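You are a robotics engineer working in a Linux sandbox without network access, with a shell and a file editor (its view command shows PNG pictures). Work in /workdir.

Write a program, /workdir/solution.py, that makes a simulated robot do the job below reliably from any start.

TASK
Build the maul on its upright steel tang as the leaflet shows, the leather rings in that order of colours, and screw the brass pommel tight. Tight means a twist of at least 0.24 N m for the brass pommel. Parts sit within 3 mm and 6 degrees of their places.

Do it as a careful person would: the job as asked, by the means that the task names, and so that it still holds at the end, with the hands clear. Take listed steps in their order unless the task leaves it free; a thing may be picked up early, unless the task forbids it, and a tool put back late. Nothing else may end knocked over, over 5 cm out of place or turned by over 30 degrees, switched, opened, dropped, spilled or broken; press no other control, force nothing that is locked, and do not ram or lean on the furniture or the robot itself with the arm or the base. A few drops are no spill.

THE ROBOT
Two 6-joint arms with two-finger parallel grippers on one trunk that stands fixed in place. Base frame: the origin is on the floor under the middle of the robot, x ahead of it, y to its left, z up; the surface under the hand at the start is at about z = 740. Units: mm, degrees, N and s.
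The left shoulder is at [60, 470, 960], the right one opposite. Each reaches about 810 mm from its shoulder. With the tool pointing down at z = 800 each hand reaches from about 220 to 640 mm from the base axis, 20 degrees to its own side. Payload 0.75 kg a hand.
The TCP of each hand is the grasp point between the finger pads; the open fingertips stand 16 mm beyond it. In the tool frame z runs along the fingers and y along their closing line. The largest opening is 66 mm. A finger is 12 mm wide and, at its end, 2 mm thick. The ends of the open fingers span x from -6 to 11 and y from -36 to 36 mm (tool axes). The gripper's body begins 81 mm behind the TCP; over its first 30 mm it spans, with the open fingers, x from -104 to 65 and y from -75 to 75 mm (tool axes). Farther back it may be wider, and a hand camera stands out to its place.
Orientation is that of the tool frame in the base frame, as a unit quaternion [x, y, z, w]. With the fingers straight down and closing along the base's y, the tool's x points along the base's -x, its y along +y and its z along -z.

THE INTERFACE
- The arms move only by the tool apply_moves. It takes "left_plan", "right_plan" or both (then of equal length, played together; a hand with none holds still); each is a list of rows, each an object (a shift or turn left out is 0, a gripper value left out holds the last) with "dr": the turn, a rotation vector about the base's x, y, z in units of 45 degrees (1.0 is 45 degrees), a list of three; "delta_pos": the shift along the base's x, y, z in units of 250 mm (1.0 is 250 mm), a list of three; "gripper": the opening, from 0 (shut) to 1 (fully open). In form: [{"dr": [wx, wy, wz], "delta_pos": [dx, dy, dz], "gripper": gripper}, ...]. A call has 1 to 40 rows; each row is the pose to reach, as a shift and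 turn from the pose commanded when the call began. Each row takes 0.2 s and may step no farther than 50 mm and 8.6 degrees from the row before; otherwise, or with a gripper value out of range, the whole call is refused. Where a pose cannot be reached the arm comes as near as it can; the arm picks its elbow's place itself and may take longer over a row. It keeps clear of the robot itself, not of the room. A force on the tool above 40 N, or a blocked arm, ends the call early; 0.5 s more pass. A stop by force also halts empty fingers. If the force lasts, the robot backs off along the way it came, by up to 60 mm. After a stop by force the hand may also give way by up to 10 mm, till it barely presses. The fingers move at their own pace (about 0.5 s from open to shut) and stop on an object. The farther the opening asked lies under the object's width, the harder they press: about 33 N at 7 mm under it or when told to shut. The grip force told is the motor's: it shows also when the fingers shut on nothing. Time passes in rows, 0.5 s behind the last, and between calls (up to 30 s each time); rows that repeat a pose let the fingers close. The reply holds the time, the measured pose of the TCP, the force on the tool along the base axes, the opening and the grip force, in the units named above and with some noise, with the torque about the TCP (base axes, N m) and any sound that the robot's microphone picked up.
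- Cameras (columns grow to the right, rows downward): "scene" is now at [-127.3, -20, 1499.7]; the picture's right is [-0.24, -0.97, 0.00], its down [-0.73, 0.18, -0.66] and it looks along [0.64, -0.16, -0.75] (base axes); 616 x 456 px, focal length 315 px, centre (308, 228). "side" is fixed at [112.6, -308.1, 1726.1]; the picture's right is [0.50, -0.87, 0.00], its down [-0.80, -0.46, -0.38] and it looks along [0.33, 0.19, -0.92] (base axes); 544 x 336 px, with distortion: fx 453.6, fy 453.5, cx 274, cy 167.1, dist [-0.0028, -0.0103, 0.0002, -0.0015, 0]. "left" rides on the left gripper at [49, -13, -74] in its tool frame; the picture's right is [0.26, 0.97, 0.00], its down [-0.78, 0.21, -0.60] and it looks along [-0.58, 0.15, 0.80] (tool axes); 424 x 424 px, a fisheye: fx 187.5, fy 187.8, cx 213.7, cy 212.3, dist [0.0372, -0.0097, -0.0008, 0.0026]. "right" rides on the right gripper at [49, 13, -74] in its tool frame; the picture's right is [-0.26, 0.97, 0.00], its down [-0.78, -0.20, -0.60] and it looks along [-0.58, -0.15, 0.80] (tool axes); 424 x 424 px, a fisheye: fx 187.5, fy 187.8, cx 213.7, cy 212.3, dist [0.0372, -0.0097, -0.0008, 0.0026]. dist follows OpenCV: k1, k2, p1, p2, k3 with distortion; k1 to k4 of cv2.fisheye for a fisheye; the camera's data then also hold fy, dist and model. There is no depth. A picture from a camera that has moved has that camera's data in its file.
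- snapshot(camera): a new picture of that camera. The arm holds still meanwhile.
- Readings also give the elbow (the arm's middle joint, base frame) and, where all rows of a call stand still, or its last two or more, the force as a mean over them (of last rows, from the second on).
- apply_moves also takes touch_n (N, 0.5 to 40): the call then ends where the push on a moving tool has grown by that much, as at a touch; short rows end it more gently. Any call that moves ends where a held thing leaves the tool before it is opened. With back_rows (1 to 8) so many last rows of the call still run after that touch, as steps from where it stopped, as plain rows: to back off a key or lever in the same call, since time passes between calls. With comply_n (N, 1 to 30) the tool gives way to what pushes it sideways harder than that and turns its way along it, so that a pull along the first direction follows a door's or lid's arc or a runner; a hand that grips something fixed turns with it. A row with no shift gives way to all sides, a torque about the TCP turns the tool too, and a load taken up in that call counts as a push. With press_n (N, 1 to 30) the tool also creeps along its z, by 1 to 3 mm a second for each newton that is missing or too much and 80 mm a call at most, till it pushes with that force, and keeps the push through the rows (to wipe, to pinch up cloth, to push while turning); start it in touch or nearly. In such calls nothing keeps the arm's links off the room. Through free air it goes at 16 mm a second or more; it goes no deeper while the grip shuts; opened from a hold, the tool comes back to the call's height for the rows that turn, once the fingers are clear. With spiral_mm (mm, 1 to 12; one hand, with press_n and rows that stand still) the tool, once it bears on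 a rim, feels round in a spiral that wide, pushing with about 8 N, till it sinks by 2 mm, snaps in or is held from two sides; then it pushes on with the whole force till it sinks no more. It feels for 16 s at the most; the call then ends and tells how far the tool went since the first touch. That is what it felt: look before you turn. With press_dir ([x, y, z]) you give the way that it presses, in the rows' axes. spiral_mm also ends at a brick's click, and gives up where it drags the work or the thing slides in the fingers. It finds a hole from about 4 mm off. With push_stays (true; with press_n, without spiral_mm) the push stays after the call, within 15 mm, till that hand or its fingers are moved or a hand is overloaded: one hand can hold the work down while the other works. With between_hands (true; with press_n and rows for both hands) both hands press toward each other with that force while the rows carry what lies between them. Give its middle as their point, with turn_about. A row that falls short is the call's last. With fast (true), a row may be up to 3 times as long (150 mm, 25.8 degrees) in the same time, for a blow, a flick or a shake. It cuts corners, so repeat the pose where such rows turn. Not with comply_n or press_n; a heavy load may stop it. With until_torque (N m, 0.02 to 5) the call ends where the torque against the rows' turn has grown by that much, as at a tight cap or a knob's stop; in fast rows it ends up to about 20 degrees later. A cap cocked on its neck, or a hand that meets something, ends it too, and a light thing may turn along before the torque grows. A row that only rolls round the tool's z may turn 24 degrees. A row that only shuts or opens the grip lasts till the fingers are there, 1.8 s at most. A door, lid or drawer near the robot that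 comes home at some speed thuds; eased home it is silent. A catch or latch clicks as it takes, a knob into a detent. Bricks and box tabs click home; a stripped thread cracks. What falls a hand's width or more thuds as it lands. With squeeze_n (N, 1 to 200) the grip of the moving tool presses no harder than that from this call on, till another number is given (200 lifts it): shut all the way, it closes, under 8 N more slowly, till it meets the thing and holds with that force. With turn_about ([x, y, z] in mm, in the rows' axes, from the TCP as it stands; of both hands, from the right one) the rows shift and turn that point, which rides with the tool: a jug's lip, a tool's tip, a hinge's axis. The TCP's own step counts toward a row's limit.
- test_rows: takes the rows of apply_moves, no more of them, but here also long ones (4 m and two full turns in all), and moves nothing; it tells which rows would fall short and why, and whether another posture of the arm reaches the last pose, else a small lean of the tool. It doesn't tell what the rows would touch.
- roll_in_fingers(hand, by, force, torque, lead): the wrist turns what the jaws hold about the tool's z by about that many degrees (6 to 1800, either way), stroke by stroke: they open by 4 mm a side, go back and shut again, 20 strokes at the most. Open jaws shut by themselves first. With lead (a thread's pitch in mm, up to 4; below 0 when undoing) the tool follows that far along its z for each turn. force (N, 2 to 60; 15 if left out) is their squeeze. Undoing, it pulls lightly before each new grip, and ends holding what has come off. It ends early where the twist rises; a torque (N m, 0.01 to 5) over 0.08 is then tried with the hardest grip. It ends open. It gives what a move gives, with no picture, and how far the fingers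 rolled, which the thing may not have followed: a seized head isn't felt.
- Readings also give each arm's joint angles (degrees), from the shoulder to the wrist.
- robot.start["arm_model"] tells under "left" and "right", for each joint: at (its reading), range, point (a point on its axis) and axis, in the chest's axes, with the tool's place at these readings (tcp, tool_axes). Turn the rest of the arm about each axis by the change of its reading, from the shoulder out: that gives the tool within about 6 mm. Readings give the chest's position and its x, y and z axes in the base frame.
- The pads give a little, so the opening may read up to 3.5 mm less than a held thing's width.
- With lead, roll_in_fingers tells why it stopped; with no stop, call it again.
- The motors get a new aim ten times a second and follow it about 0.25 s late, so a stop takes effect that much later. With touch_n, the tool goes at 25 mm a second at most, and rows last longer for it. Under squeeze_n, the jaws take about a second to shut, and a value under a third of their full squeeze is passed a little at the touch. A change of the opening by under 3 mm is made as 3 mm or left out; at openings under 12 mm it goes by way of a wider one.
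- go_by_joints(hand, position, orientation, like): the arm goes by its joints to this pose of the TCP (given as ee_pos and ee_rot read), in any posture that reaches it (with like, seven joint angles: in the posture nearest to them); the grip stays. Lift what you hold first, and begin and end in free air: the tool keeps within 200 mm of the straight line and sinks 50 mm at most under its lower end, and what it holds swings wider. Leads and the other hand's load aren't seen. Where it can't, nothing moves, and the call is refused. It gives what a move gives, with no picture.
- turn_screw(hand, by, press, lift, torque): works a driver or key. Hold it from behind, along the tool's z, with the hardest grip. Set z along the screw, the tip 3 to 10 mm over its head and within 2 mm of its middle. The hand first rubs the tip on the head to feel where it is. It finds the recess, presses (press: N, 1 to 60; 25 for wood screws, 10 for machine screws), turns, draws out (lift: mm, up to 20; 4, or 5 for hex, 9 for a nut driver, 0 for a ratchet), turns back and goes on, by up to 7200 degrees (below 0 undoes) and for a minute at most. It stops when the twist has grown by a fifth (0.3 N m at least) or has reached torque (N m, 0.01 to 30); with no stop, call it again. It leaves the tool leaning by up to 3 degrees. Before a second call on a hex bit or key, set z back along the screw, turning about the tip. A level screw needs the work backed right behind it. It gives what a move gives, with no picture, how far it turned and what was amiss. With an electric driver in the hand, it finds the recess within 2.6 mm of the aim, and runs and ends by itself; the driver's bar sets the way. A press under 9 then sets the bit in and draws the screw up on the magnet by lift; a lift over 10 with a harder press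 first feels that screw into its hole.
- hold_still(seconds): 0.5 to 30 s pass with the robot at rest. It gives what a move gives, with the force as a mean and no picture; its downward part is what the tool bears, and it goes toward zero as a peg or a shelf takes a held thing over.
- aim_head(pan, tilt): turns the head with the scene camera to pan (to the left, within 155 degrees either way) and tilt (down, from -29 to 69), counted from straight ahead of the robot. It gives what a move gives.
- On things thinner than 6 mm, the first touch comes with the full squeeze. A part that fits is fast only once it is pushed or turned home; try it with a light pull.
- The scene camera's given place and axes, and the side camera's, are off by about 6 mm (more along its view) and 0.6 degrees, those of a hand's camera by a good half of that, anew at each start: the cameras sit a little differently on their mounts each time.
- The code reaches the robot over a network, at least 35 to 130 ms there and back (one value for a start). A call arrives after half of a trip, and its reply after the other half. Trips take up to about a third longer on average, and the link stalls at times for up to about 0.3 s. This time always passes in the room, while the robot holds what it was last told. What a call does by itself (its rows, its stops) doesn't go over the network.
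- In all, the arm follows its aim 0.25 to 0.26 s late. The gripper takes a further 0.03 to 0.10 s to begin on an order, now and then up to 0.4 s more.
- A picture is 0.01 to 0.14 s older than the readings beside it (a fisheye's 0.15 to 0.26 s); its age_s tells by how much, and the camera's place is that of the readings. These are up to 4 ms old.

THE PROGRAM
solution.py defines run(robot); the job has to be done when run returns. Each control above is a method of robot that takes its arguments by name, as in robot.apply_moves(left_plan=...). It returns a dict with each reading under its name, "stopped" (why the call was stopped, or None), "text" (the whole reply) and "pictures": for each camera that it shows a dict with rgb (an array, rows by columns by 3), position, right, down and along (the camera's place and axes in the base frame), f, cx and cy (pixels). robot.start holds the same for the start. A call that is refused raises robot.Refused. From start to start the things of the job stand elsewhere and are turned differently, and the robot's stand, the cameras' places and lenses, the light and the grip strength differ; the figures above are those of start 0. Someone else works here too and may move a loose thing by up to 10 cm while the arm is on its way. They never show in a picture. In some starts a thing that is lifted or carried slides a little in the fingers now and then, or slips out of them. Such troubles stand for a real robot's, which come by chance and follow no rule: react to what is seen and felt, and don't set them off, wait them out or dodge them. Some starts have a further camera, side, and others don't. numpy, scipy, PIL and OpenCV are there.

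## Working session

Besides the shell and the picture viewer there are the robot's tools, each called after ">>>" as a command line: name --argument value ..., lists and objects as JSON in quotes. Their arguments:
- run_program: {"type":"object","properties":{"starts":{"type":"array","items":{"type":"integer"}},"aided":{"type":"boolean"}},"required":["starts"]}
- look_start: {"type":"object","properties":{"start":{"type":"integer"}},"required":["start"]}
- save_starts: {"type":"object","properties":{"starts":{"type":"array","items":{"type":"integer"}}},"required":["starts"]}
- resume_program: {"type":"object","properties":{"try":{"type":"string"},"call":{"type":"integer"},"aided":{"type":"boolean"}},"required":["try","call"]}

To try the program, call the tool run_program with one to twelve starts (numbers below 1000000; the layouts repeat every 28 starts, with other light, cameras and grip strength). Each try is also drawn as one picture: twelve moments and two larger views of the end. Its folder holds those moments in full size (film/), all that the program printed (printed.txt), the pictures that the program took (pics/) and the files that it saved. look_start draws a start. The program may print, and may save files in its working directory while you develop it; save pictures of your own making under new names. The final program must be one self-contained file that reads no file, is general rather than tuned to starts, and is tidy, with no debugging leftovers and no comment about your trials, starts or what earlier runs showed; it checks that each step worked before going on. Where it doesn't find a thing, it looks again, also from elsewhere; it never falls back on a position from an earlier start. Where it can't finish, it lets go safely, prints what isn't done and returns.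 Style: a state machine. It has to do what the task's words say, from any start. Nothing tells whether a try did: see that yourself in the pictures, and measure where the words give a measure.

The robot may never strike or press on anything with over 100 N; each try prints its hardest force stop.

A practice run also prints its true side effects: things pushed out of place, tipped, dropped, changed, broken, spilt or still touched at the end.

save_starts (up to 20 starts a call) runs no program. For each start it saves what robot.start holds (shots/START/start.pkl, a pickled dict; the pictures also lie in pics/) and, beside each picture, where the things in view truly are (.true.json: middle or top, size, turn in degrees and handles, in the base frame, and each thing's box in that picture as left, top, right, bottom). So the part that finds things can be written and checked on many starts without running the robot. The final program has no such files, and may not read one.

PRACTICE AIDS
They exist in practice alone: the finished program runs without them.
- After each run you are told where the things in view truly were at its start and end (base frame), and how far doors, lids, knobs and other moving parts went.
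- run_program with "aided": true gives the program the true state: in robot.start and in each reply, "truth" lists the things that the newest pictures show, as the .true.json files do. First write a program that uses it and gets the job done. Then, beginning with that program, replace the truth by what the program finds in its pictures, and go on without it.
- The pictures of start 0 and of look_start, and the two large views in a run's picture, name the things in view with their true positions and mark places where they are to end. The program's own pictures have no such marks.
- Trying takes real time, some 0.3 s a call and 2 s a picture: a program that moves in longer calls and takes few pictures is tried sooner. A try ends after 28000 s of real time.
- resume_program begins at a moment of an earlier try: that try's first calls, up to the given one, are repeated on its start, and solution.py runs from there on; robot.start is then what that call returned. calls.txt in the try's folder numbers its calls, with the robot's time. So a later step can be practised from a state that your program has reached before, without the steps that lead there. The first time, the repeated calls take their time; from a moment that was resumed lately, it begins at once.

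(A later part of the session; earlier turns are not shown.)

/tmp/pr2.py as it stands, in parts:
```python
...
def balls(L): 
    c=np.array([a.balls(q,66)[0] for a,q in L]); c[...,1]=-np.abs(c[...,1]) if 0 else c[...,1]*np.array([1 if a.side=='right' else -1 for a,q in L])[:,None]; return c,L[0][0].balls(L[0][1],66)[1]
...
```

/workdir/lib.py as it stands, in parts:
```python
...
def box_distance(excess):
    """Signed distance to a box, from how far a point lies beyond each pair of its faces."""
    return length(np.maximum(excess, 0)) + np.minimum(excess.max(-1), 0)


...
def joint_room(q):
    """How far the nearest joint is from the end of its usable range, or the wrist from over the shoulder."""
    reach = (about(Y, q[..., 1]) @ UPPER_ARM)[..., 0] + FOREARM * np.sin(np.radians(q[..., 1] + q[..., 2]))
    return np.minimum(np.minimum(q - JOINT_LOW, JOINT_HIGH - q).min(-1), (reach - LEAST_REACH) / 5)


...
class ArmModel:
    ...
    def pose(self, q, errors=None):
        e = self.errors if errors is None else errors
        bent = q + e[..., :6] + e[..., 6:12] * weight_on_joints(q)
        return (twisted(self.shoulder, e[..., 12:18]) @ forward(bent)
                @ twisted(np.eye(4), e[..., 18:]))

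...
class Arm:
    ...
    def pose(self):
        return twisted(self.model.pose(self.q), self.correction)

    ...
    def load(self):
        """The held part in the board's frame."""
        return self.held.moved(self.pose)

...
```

```bash
cd /workdir; cat src/d_parts.py
```

```text
# ---------------------------------------------------------------- seeing the parts

# Shades as logarithms relative to the mat's colour: least and most light, redness, blueness, spread.
SHADES = {
    "mat": [(-0.9, 0.3, 0.0, 0.0, 0.06)],
    "table": [(-1.7, -0.9, 0.72, -0.16, 0.04), (-1.0, -0.3, 0.67, -0.09, 0.045), (-0.5, 0.1, 0.56, 0.02, 0.04)],
    "wood": [(-0.2, 0.45, 0.66, -0.29, 0.07)],
    "black": [(-3.5, -1.4, 0.1, 0.0, 0.18), (-3.5, -0.25, 0.42, 0.12, 0.07)],
    "brown": [(-2.7, -1.3, 1.05, -0.35, 0.14), (-1.3, -0.4, 0.91, -0.18, 0.075), (-0.3, 0.3, 0.73, 0.0, 0.06)],
    "red": [(-2.9, -1.4, 2.1, 0.1, 0.28), (-1.6, -0.4, 1.6, 0.17, 0.18), (-0.6, 0.2, 1.15, 0.17, 0.1)],
    "white": [(-0.15, 1.3, 0.43, 0.06, 0.07)],
    "brass": [(-1.3, -0.1, 0.47, -1.3, 0.25), (-0.3, 0.9, 0.6, -0.68, 0.18), (0.4, 1.3, 0.48, -0.22, 0.08)],
    "blue": [(-2.2, -0.8, -0.25, 0.78, 0.17), (-0.8, 0.1, 0.13, 0.6, 0.12)],
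    "green": [(-1.3, -0.6, -0.45, -0.26, 0.12), (-0.6, -0.1, -0.11, -0.14, 0.06)],
}
PART_COLOURS = list(RINGS) + ["brass"]
CELL = 3.0
PLAN_X, PLAN_Y = np.arange(-290, 200, CELL), np.arange(-520, 520, CELL)
SURE, LEAST_SCALE = 0.45, 0.4


def tones(rgb, reference):
    """Light, redness and blueness of colours, relative to another in the same picture."""
    logs = np.log((rgb + 3) / (reference + 3))
    return np.stack([logs[..., 1], logs[..., 0] - logs[..., 1], logs[..., 2] - logs[..., 1]], -1)


def likeness(tone, colour):
    light, misfits = tone[..., 0], []
    grain = (0.02 * np.exp(-light)) ** 2
    for darkest, lightest, redness, blueness, spread in SHADES[colour]:
        misfits.append(((tone[..., 1] - redness) ** 2 + (tone[..., 2] - blueness) ** 2) / (spread ** 2 + grain)
                       + (light - np.clip(light, darkest, lightest)) ** 2 / 0.015)
    return 1 / (1 + (np.min(misfits, 0) / 4) ** 2)


def disc_mean(plan, inner, outer):
    span = CELL * np.arange(-int(outer / CELL), int(outer / CELL) + 1)
    radius = np.hypot(span[:, None], span)
    kernel = ((radius >= inner) & (radius <= outer)).astype(np.float32)
    return cv2.filter2D(plan, -1, kernel / kernel.sum(), borderType=cv2.BORDER_CONSTANT)


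def plan_of(views, colours, levels, known):
    """Maps of how much of each colour the pictures show on some levels, leaving out known things.

    The maps are weighted by how well each place shows; the last map is that weight.
    """
    plans = np.zeros((len(colours) + 1, len(PLAN_X), len(PLAN_Y)), np.float32)
    for view in views:
        tone = tones(cv2.GaussianBlur(view.rgb, (0, 0), 0.7), view.mat_colour)
        likes = {colour: likeness(tone, colour) for colour in SHADES}
        total = sum(likes.values()) + 0.02
        free = view.free.copy()
        for thing in known:
            view.hide(thing.surface(10), 2, free)
        for z in levels:
            spots = grid(PLAN_X, PLAN_Y, [z])
            pixels, distance = view.project(spots), length(spots - view.eye)
            weight = view.sample(pixels, free) * (view.focal[0] * max(view.eye[2] - z, 0) / distance ** 2) ** 2
            shares = [view.sample(pixels, (likes[colour] / total).astype(np.float32)) for colour in colours]
            plans += (np.array(shares + [np.ones(len(spots))]) * weight).reshape(plans.shape)
    return plans


def peaks(score, least):
    """The local maxima of a map as (value, spot)."""
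    tops = (score > least) & (score == cv2.dilate(score, np.ones((9, 9))))
    return [(score[i, j], np.array([PLAN_X[i], PLAN_Y[j], 0])) for i, j in np.argwhere(tops)]


def spot_head(views, known):
    white, weight = plan_of(views, ["white"], MAT_Z + np.array([5, 20, 35, 50]), known)
    score = disc_mean(white, 0, 25) / (disc_mean(weight, 0, 25) + 0.03)
    score[(PLAN_X > MAT_HIGH[0] + 15) | (PLAN_X < MAT_LOW[0] - 35)] = 0
    return [(value, spot, HEAD) for value, spot in peaks(score, 0.3)]


def spot_small_parts(views, known):
    *plans, weight = plan_of(views, PART_COLOURS, [MAT_Z + 7], known)
    inner, outer = disc_mean(weight, 0, 14) + 0.003, disc_mean(weight, 26, 34) + 0.003
    found = []
    for colour, plan in zip(PART_COLOURS, plans):
        score = disc_mean(plan, 0, 14) / inner - 1.2 * disc_mean(plan, 26, 34) / outer
        for kind in [RINGS[colour]] if colour in RINGS else [COLLAR, POMMEL]:
            found += [(value, spot, kind) for value, spot in peaks(score, 0.08)]
    return found


def leaning(kind, rim, outward, tilt):
    """A part that rests on the table and leans on the mat's rim."""
    sine, cosine = np.sin(np.radians(tilt)), np.cos(np.radians(tilt))
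    z = TABLE_Z + kind.height / 2 * cosine + kind.radius * sine
    beyond = (kind.height / 2 - (z - MAT_Z) * cosine) / sine
    return Part(kind, rim + beyond * outward + z * Z, cosine * Z + sine * outward)


def rests(kind, spot):
    """The ways a part may rest near a spot, each with the covariance of its twist."""
    spot = spot * [1, 1, 0]
    level = MAT_Z if on_mat(spot, -4) else TABLE_Z
    slack = np.diag(np.square([0.1, 0.1, 0.1, 6, 6, 0.1]))
    ways = [(Part(kind, spot + (level + kind.height / 2) * Z, Z), slack)]
    for outward in (X, Y, -X, -Y):
        beyond = spot @ outward - max(MAT_LOW @ outward[:2], MAT_HIGH @ outward[:2])
        if -8 < beyond < kind.radius + 10 and kind is not HEAD:
            part, steeper = (leaning(kind, spot - beyond * outward, outward, tilt) for tilt in (35, 45))
            along = np.cross(Z, outward)
            freedoms = np.array([np.r_[10 * along, steeper.centre - part.centre], np.r_[0, 0, 0, 6 * along]])
            ways.append((part, freedoms.T @ freedoms + np.diag(np.square([1.5, 1.5, 1.5, 1, 1, 0.6]))))
    for yaw in range(0, 360 if kind is POMMEL else 180, 45):
        ways.append((Part(kind, spot + (level + kind.radius) * Z, heading(yaw)),
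                     slack + np.diag([0, 0, 25.0 ** 2, 0, 0, 0])))
    return ways


def silhouette(view, part):
    surface = part.surface()
    pixels = view.project(surface)
    hull = cv2.convexHull(pixels.astype(np.float32), returnPoints=False)[:, 0]
    hull = np.r_[hull, hull[0]]
    along = np.r_[0, np.cumsum(length(np.diff(pixels[hull], axis=0)))]
    at = np.linspace(0, along[-1], int(np.clip(along[-1] / 3, 12, 70)), endpoint=False)

    def points(where):
        return np.stack([np.interp(where % along[-1], along, c) for c in surface[hull].T], 1)

    return Outline(points(at), unit(points(at + 1) - points(at - 1)), np.tile(part.centre, (len(at), 1)))


def silhouette_edges(view, part, reach):
    """The silhouette's points, the edges near them, their normals, how clear each is, and which show."""
    outline = silhouette(view, part)
    pixels, normal, colours, free = profiles(view, outline, reach + 2.5)
    tone = tones(colours, view.mat_colour)
    like, ground = likeness(tone, part.kind.colour), np.maximum(likeness(tone, "mat"), likeness(tone, "table"))
    change = length(tones(colours[:, 8:-2] + 5, colours[:, 2:-8] + 5) * [0.4, 1, 1])
    inside = np.maximum(like, 0.3 * (1 - ground))
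    strength = (change / (change + 0.25) * np.maximum(inside[:, :-10], inside[:, 1:-9])
                * (1 - 0.7 * like[:, 10:] + 0.5 * ground[:, 10:]) * (free[:, :-10] & free[:, 10:]))
    edges = step_place(pixels, normal, colours, strength.argmax(1), 11, 0.4)
    return outline.points, edges, normal, strength.max(1) / 0.25, free[:, free.shape[1] // 2]


def hole_edges(view, part, reach):
    """The same for the rim of the hole, where the picture shows that large enough."""
    facing = unit(view.eye - part.centre) @ part.axis
    size = HOLE_RADIUS * abs(facing) * view.scale(part.centre)
    along = np.sign(facing) * part.kind.height / 2
    rim = part.circle(HOLE_RADIUS, along, int(np.clip(4 * size, 10, 24)))
    middle = np.tile(part.centre + along * part.axis, (len(rim), 1))
    outline = Outline(rim, unit(np.cross(part.axis, rim - middle)), middle)
    pixels, normal, colours, free = profiles(view, outline, min(reach, round(size)) + 2.5)
    light = np.log(colours.max(-1) + 8)
    strength = light[:, 8:-2] - light[:, 2:-8]
    usable = free.all(1) & (size > 2.2) & (facing < 0 or part.kind is not POMMEL) & (not part.threaded)
    edges = step_place(pixels, normal, colours, strength.argmax(1), 11, 1.0)
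    return rim, edges, normal, usable * strength.max(1) / 0.4, usable


def colour_shown(view, part):
    """How much a part looks like its colour. Glare can whiten a face, so its wall has to agree."""
    kind, toward = part.kind, unit(view.eye - part.centre)
    facing, colours = toward @ part.axis, PART_COLOURS + ["mat", "table"]
    wall = part.circle(kind.radius, 0, 36)
    sides = ((wall[unit(wall - part.centre) @ unit(toward - facing * part.axis) > 0.5],
              kind.height * np.sqrt(max(1 - facing ** 2, 0))),
             (part.circle(0.68 * kind.radius, np.sign(facing) * kind.height / 2, 16), kind.radius * abs(facing)))
    logs, total = np.zeros(len(colours)), 0.0
    for points, size in sides:
        pixels = view.project(points)
        tone = tones(view.sample(pixels)[view.sample(pixels, view.free) > 0.99], view.mat_colour)
        if len(tone):
            weight = np.clip(size * view.scale(part.centre) - 1.5, 0.05, 3) * min(len(tone), 4)
            logs += weight * np.log([likeness(tone, colour).mean() + 0.02 for colour in colours])
            total += weight
    likes = np.exp(logs / total) if total else logs
    return likes[colours.index(kind.colour)] / max(*likes, 0.3)


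def hole_shown(view, part):
    """Whether a spot near the middle of the face toward the camera differs from the face all round it."""
    facing = unit(view.eye - part.centre) @ part.axis
    along = np.sign(facing) * part.kind.height / 2
    face, middle = (view.sample(view.project(part.circle(radius, along, 12))) + 5
                    for radius in (0.68 * part.kind.radius, 2.0))
    contrast = np.sort(length(tones(face, middle[:, None])))[:, 2].max()
    return HOLE_RADIUS * abs(facing) * view.scale(part.centre) > 1 and contrast > 0.3


def fit_part(views, part, spread, reaches):
    """Fits a part's edges to pictures, searching within each reach in turn.

    spread is the covariance of the part's twist; one more unknown is how much blur swells the outline.
    The result tells how far the pictures bear it out.
    """
    home, unknowns = pose_of(np.eye(3), part.centre), np.zeros(7)
    prior = np.linalg.inv(block_diag(spread, 0.25 ** 2))
    for reach in reaches:
        motion = twisted(home, unknowns[:6]) @ inverse(home)
        matches = []
        for view in views:
            span = max(2, round(reach * view.scale(part.centre)))
            points, edges, normal, clear, free = map(np.concatenate, zip(
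                *(find(view, part.moved(motion), span) for find in (silhouette_edges, hole_edges))))
            found = clear > 0.25
            matches.append((view, carry(inverse(motion), points[found]) - part.centre, edges[found],
                            normal[found], np.full(found.sum(), span / 4),
                            np.minimum(clear[found], 1) / max(free.sum(), 0.4 * len(free))))

        def misfits(x):
            poses = twisted(home, x[:, :6])[:, None]
            return [np.sum((view.project(carry(poses, points)) - edges) * normal, -1) + x[:, 6:]
                    for view, points, edges, normal, *_ in matches]

        unknowns, _, _ = refine(lambda x: np.concatenate(misfits(x), -1), unknowns, prior,
                                np.concatenate([match[4] for match in matches]))
    fitted = part.moved(twisted(home, unknowns[:6]) @ inverse(home))
    supports = [np.sum(weights / (1 + (errors / (0.45 + 0.5 * view.scale(part.centre))) ** 4))
                * colour_shown(view, fitted)
                for errors, (view, *_, weights) in zip(misfits(unknowns[None]), matches)]
    fitted.support = np.mean(sorted(supports)[-2:])
    return fitted


def fit_held(view, part, closing):
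    """Where a part is that was gripped as given, or None.

    It can only have slid along the pads, mostly down, or turned between them.
    """
    along = np.outer(closing, closing)
    spread = block_diag(np.eye(3) + 6.0 ** 2 * along,
                        0.4 ** 2 * np.eye(3) + 0.8 ** 2 * (np.eye(3) - along) + 2.5 ** 2 * np.outer(Z, Z))
    best = fit_part([view], part, spread, (2.5, 2, 1.5))
    bar = max(best.support + 0.1, SURE)
    for drop, lean in grid((0, 3, 7), (0, -15, 15)) if best.support < 0.8 else ():
        start = Part(part.kind, part.centre - drop * Z, about(closing, lean) @ part.axis)
        fitted = fit_part([view], start, spread, (4, 2, 1.5))
        if fitted.support > bar:
            best, bar = fitted, fitted.support
    return best if best.support > 0.3 else None


def fit_stacked(view, part):
    return fit_part([view], part, np.diag(np.square([0.3, 0.3, 0.3, 0.7, 0.7, 3])), (4, 2, 1.5))


def best_views(views, point, blockers):
    """Up to three pictures that show a point largest, with nothing in the way."""
    def worth(view):
        sight = point + np.outer(np.linspace(0, 1, 80), view.eye - point)
        around = view.project(point + 10 * heading(np.arange(0, 360, 45)))
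        shown = view.sample(around, view.free).mean() > 0.7 and view.eye[2] > point[2] + 15
        return view.scale(point) * (shown and all(thing.distance(sight).min() > 6 for thing in blockers))

    worths = np.array([worth(view) for view in views] + [0])
    return [views[k] for k in np.argsort(-worths)[:3] if worths[k] > max(0.55 * worths.max(), LEAST_SCALE)]


def recognise(views, kind, spot):
    """The best fit of a part near a spot; the usual ways to rest come first."""
    best = None
    for part, spread in rests(kind, spot):
        unusual = part.axis[2] < 0.5
        if unusual and best.support > 0.62:
            break
        fitted = fit_part(views, part, spread, (16, 12, 7, 4, 2) if kind is HEAD else (7, 4, 2, 1.5))
        fitted.support *= 0.82 if unusual else 1
        if best is None or fitted.support > best.support:
            best = fitted
    return best


def review(views, parts, fixed, card):
    """The list of loose parts, brought up to date by new pictures.

    A known part that fits them only fairly has to hold its place against the new finds.
    """
    def showing(point, others):
        return best_views(views, point, fixed + [p for p in others if p.kind is HEAD])

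    kept, doubtful = [], []
    for part in parts:
        shown = showing(part.centre, [other for other in parts if other is not part])
        seen = recognise(shown, part.kind, part.centre) if shown and shown[0].scale(part.centre) > 0.6 else part
        if seen is part or seen.support > 0.78:
            kept.append(seen)
        elif seen.support > min(0.3, 0.75 * part.support):
            doubtful.append(seen if seen.support > SURE else replace(part, support=seen.support))
    for spot_some in (spot_head, spot_small_parts):
        fits = [part for part in doubtful if (part.kind is HEAD) == (spot_some is spot_head)]
        for _, spot, kind in sorted(spot_some(views, fixed + kept), key=lambda found: -found[0])[:45]:
            spot = spot + (MAT_Z + kind.height / 2) * Z
            shown = showing(spot, kept)
            if (shown and card_distance(card, spot) > 0 and np.abs(spot[:2]).max() > BLOCK_HALF + 5
                    and all(other.distance(spot) > 8 for other in fixed + kept)):
                fit = recognise(shown, kind, spot)
                if kind in RINGS.values() and not any(hole_shown(view, fit) for view in shown):
                    fit.support *= 0.55
                if fit.support > SURE and card_distance(card, fit.surface()).min() > -3:
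                    fits.append(fit)
        for part in sorted(fits, key=lambda fit: -fit.support):
            if all(other.distance(part.centre) > 4 for other in fixed + kept):
                kept.append(part)
    return kept


# ---------------------------------------------------------------- reading the leaflet

CARD_HALF, CARD_HEIGHT, CARD_UP = 210.0, 265.0, unit([134, 0, 265])
CARD_COLUMNS, CARD_PITCH, FIRST_DRAWING = 5, np.array([79.5, -87.0]), np.array([-159.0, 233.0])
RING_STEPS = range(3, 11)
# Printed colours: redness and blueness for their darkness, and an eighth of that darkness.
INKS = {"black": (0.04, -0.03, 0.17), "brown": (0.2, -0.11, 0.18), "red": (0.47, -0.02, 0.22),
        "white": (0.06, -0.2, 0.07), "blue": (-0.3, 0.4, 0.17), "green": (-0.35, -0.15, 0.15)}


def on_card(card, spots):
    """Points on the leaflet's face, given rightward and upward from the middle of its foot."""
    return carry(card[..., None, :, :], spots[:, :1] * -Y + spots[:, 1:] * CARD_UP)


def card_distance(card, points):
    x, y, z = np.moveaxis(carry(inverse(card), points), -1, 0)
    return np.maximum.reduce([CARD_UP[0] * z - CARD_UP[2] * x, np.abs(y) - CARD_HALF, z - CARD_HEIGHT])


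def find_card(view):
    """The pose of the leaflet's foot, by its light rim against the table, or None."""
    rim = np.vstack([grid(np.linspace(10 - CARD_HALF, CARD_HALF - 10, 16), [0]),
                     grid([-CARD_HALF, CARD_HALF], np.linspace(15, 110, 6))])
    inward = np.where(rim[:, 1:] > 0, -np.sign(rim) * [1, 0], [0, 1])
    light = np.log(cv2.GaussianBlur(view.rgb.min(-1), (0, 0), 1) + 20)
    best = np.array([200.0, 0, 0])
    for step, count in ((10, 12), (3, 4), (1, 3)):
        places = best + step * grid(*[range(-count, count + 1)] * 3) * [1, 1.3, 0.25]
        cards = pose_of(about(Z, places[:, 2]), places * [1, 1, 0] + TABLE_Z * Z)
        inner, outer = (view.sample(view.project(on_card(cards, rim + side * (2 + step / 2) * inward)), light)
                        for side in (1, -1))
        contrast = (inner - outer).mean(1)
        best = places[contrast.argmax()]
    return cards[contrast.argmax()] if contrast.max() > 0.25 else None


def read_ring(views, card, step):
    """The kind of ring that is drawn in a step of the leaflet, if that is clear."""
    middle = FIRST_DRAWING + CARD_PITCH * [step % CARD_COLUMNS, step // CARD_COLUMNS]
    points = on_card(card, middle + grid(range(-32, 33), range(-14, 15)))
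    readings = []
    for view in views:
        pixels = view.project(points)
        if view.sample(pixels, view.free).mean() > 0.97 and TANG.distance(
                np.linspace(view.eye, points.mean(0), 100)).min() > 12:
            patch = view.sample(pixels).reshape(65, 29, 3)
            inks = cv2.blur(patch, (9, 17))[20:-20, 4:-4].reshape(-1, 3)
            light, redness, blueness = tones(inks[inks.sum(1).argmin()], np.percentile(patch, 75, (0, 1)))
            if light < -0.2:
                readings.append((-view.scale(points[0]), redness / -light, blueness / -light, -light / 8))
    if readings:
        misfits = length(np.array(list(INKS.values())) - np.median(sorted(readings)[:3], 0)[1:])
        if misfits.min() < 0.75 * np.sort(misfits)[1]:
            return RINGS[list(INKS)[misfits.argmin()]]
    return None
```

```bash
cd /workdir; cat /tmp/pr.py; echo ------; cat /tmp/pr2.py; echo -----; cat src/x5.py; echo ----; cat /tmp/plan.py
```

```text
import sys,re,pickle,collections; sys.path.insert(0,'/workdir')
from lib import *
np.set_printoptions(precision=0,suppress=True,linewidth=200)
out=pickle.load(open('/workdir/runs/017_start50/probe.pkl','rb'))
st=pickle.load(open('/workdir/shots/22/start.pkl','rb'))
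b=Bench(type('R',(),dict(start=st))())
for a in b.arms: a.model.shoulder=pose_of(np.eye(3),a.shoulder)
S=[]
for side,qs,text in out:
    m=re.search(r'\(row (\d+): ([^;]*);',text)
    S.append((b.arms[side=='right'],qs,int(m.group(1))-1 if m else 40,re.sub(r'\d','#',m.group(2)) if m else text[:40]))
if __name__=='__main__':
    print(collections.Counter(s[3] for s in S))
    for why in set(s[3] for s in S):
        if 'reach' in why and 'every' in why: continue
        print('==',why)
        for a,qs,k,w in [s for s in S if s[3]==why][:14]:
            if k<40:
                c,r=a.balls(qs[k],50); print(a.side[0],k,qs[k],'tcp',a.model.pose(qs[k])[:3,3],'wrist',c[20])
------
from pr import *
F=[(a,qs[k]) for a,qs,k,w in S if 'body' in w]
G=[(a,qs[k-1]) for a,qs,k,w in S if k>0]
def balls(L): 
    c=np.array([a.balls(q,66)[0] for a,q in L]); c[...,1]=-np.abs(c[...,1]) if 0 else c[...,1]*np.array([1 if a.side=='right' else -1 for a,q in L])[:,None]; return c,L[0][0].balls(L[0][1],66)[1]
cf,r=balls(F); cg,_=balls(G)
def plate(c,X1,Z1,Y1=560): return (box_distance(np.stack([c[...,0]-X1,np.abs(c[...,1])-Y1,c[...,2]-Z1],-1))-r).min(-1)
if __name__=='__main__':
  print('fails covered / goods violated at zero margin')
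  for Z1 in range(820,960,15): print(Z1,' '.join('%3d/%-3d'%((plate(cf,X1,Z1)<0).sum(),(plate(cg,X1,Z1)<0).sum()) for X1 in range(120,260,15)))
  print('    ',' '.join('%-7d'%x for x in range(120,260,15)))
-----

import pickle
def run(robot):
    bench = Bench(robot); out = []; rng = np.random.default_rng(1)
    for arm in bench.arms:
        arm.follow(np.linspace(arm.q, arm.rest, 20), free=False); arm.jump(arm.rest)
    for k in range(1100):
        arm = bench.arms[k % 6 > 0]
        while True:
            if k % 2:
                q = rng.uniform(JOINT_LOW, JOINT_HIGH)
            else:
                place = rng.uniform([130, -650, 750], [420, 650, 1000])
                q = backward(shifted(pose_of(attitude(rng.uniform(-180, 180), rng.uniform(-65, 65)), place), -arm.shoulder))
            if joint_room(q) > 0 and q[0] * arm.mirror[0] > -40 and forward(q)[2, 3] > -230: break
        qs = np.linspace(arm.aim, q, 41)[1:]
        rows = [{"dr": (t[:3] / 45).tolist(), "delta_pos": (t[3:] / 250).tolist()} for t in twist_to(forward(qs), forward(arm.aim))]
        try: text = robot.test_rows(**{arm.side + '_plan': rows})['text']
        except robot.Refused as e: text = 'refused ' + str(e)
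        out.append((arm.side, qs, text))
    pickle.dump(out, open('probe.pkl', 'wb'))
----
import sys,time,pickle; sys.path.insert(0,'/workdir')
from lib import *
import fake
np.set_printoptions(precision=1,suppress=True,linewidth=200)
def bench_for(n):
    f=fake.Fake(n); b=Bench(f); tang,parts=fake.truth_parts(n)
    for a in b.arms: a.model.shoulder=shifted(a.model.shoulder,-tang); a.q=a.rest.copy()
    b.card=pose_of(np.eye(3),[200,0,TABLE_Z]); b.loose=parts
    return b
if __name__=='__main__':
  for n in map(int,sys.argv[1:]):
    b=bench_for(n); t=time.process_time()
    steps=[HEAD,COLLAR]+[RINGS[c] for c in 'black brown brown white red white brown black'.split()]+[POMMEL]
    out=[]
    for k in steps:
        gs=[g for g in (plan_grasp(b,a,p) for p in b.loose if p.kind is k for a in b.arms) if g]
        if not gs: out.append(k.name[:5]+':NONE'); p=[p for p in b.loose if p.kind is k][0]
        else:
            g=max(gs,key=lambda g:g.merit); p=g.part
            s='%s:%s%d/%d'%(k.name[:3],g.arm.side[0],g.merit,angle_between(g.pose[:3,2],-Z))
            if not g.direct:
                s+='*'
                a=g.arm; a.held=p.moved(inverse(g.pose)); a.q=a.joints(raised(g.pose,HOVER)); b.loose.remove(p)
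                try: P=plan_laying(b,a); s+=str(a.held.moved(P).centre[:2].astype(int))
                except Trouble as e: s+='NOLAY'
                b.loose.append(p); a.held=None; a.q=a.rest.copy()
            out.append(s)
        b.loose.remove(p); b.stack.append(Part(k,(b.seat+k.height/2)*Z,Z))
    try:
        a,h,f,l=plan_strokes(b,np.array([0,0,958.])); st='%s tilt %d span %d (%d..%d)'%(a.side,angle_between(h.axis,-Z),f-l,f-a.bearing,l-a.bearing)
    except Trouble as e: st=str(e)
    print(n,' '.join(out),'|',st,'cpu %.0f'%(time.process_time()-t),flush=True)
```

```bash
cd /workdir; cp -r src /tmp/src_015; export OMP_NUM_THREADS=1 OPENBLAS_NUM_THREADS=1
python3 - <<'E'
import pickle,glob,numpy as np
for n in range(0,28,3):
    st=pickle.load(open('shots/%d/start.pkl'%n,'rb'))
    print(n,st['chest position'],st['arm_model']['left']['point'][1],st['arm_model']['right']['point'][1])
E
cat > /tmp/pr3.py <<'E'
from pr import *
BOXES=np.array([[[-400,-1,-960],[185,600,-120]],[[-60,350,-960],[180,590,-80]],[[0,410,-960],[120,530,60]],[[-400,-1,-960],[0,250,700]]],float)
def gap(a,q,opening=66):
    c,r=a.balls(q,opening); c=c[...,:21,:]-[0,0,960]; r=r[:21]
    c[...,1]=np.abs(c[...,1])
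    c=c[...,None,:]
    return (box_distance(np.maximum(BOXES[:,0]-c,c-BOXES[:,1])).min(-1)-r).min(-1)
F=[(a,qs[k]) for a,qs,k,w in S if 'body' in w]
G=[(a,qs[k-1]) for a,qs,k,w in S if k>0]
gf=np.array([gap(a,q) for a,q in F]); gg=np.array([gap(a,q) for a,q in G])
print(len(F),len(G))
for m in (-10,0,5,10,20,30): print(m,(gf<m).sum(),(gg<m).sum())
for (a,q),g in zip(F,gf):
    if g>5: print(a.side[0],q,a.model.pose(q)[:3,3],int(g),int(joint_room(q)))
E
cd /tmp; python3 pr3.py
```

```text
0 [-0.0, 0.2, 960.2] [60.0, 470.0, 0.0] [60.0, -470.0, 0.0]
3 [0.0, 0.0, 960.1] [60.0, 470.0, 0.0] [60.0, -470.0, 0.0]
6 [-0.1, -0.0, 960.0] [60.0, 470.0, 0.0] [60.0, -470.0, 0.0]
9 [0.0, -0.0, 960.0] [60.0, 470.0, 0.0] [60.0, -470.0, 0.0]
12 [0.0, -0.2, 960.0] [60.0, 470.0, 0.0] [60.0, -470.0, 0.0]
15 [0.0, -0.1, 960.1] [60.0, 470.0, 0.0] [60.0, -470.0, 0.0]
18 [-0.2, 0.0, 960.0] [60.0, 470.0, 0.0] [60.0, -470.0, 0.0]
21 [-0.1, 0.0, 960.1] [60.0, 470.0, 0.0] [60.0, -470.0, 0.0]
24 [-0.1, 0.0, 959.9] [60.0, 470.0, 0.0] [60.0, -470.0, 0.0]
27 [0.1, 0.1, 960.1] [60.0, 470.0, 0.0] [60.0, -470.0, 0.0]
180 1100
-10 131 155
0 172 238
5 173 267
10 175 294
20 178 336
30 178 365
r [ -37.  -16.  144.   15.   76. -151.] [ 196. -510.  903.] 7 14
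r [ 60.  -1. 139.   5.  82.  69.] [ 109. -352.  886.] 12 28
r [ 34.   5. 137. -11.  84. -59.] [ 190. -427.  881.] 7 31
r [110. -31.  80. -63.  97.   6.] [ 167. -251. 1359.] 42 5
r [ 112.   -4.   32. -154.  107.  -49.] [ 137. -438. 1559.] 10 8
r [ 26. -11. 141.  -9.  83. -10.] [ 183. -444.  905.] 11 26
r [ 96. -40. 122.  94. 107. -42.] [-138. -404. 1277.] 39 9
```

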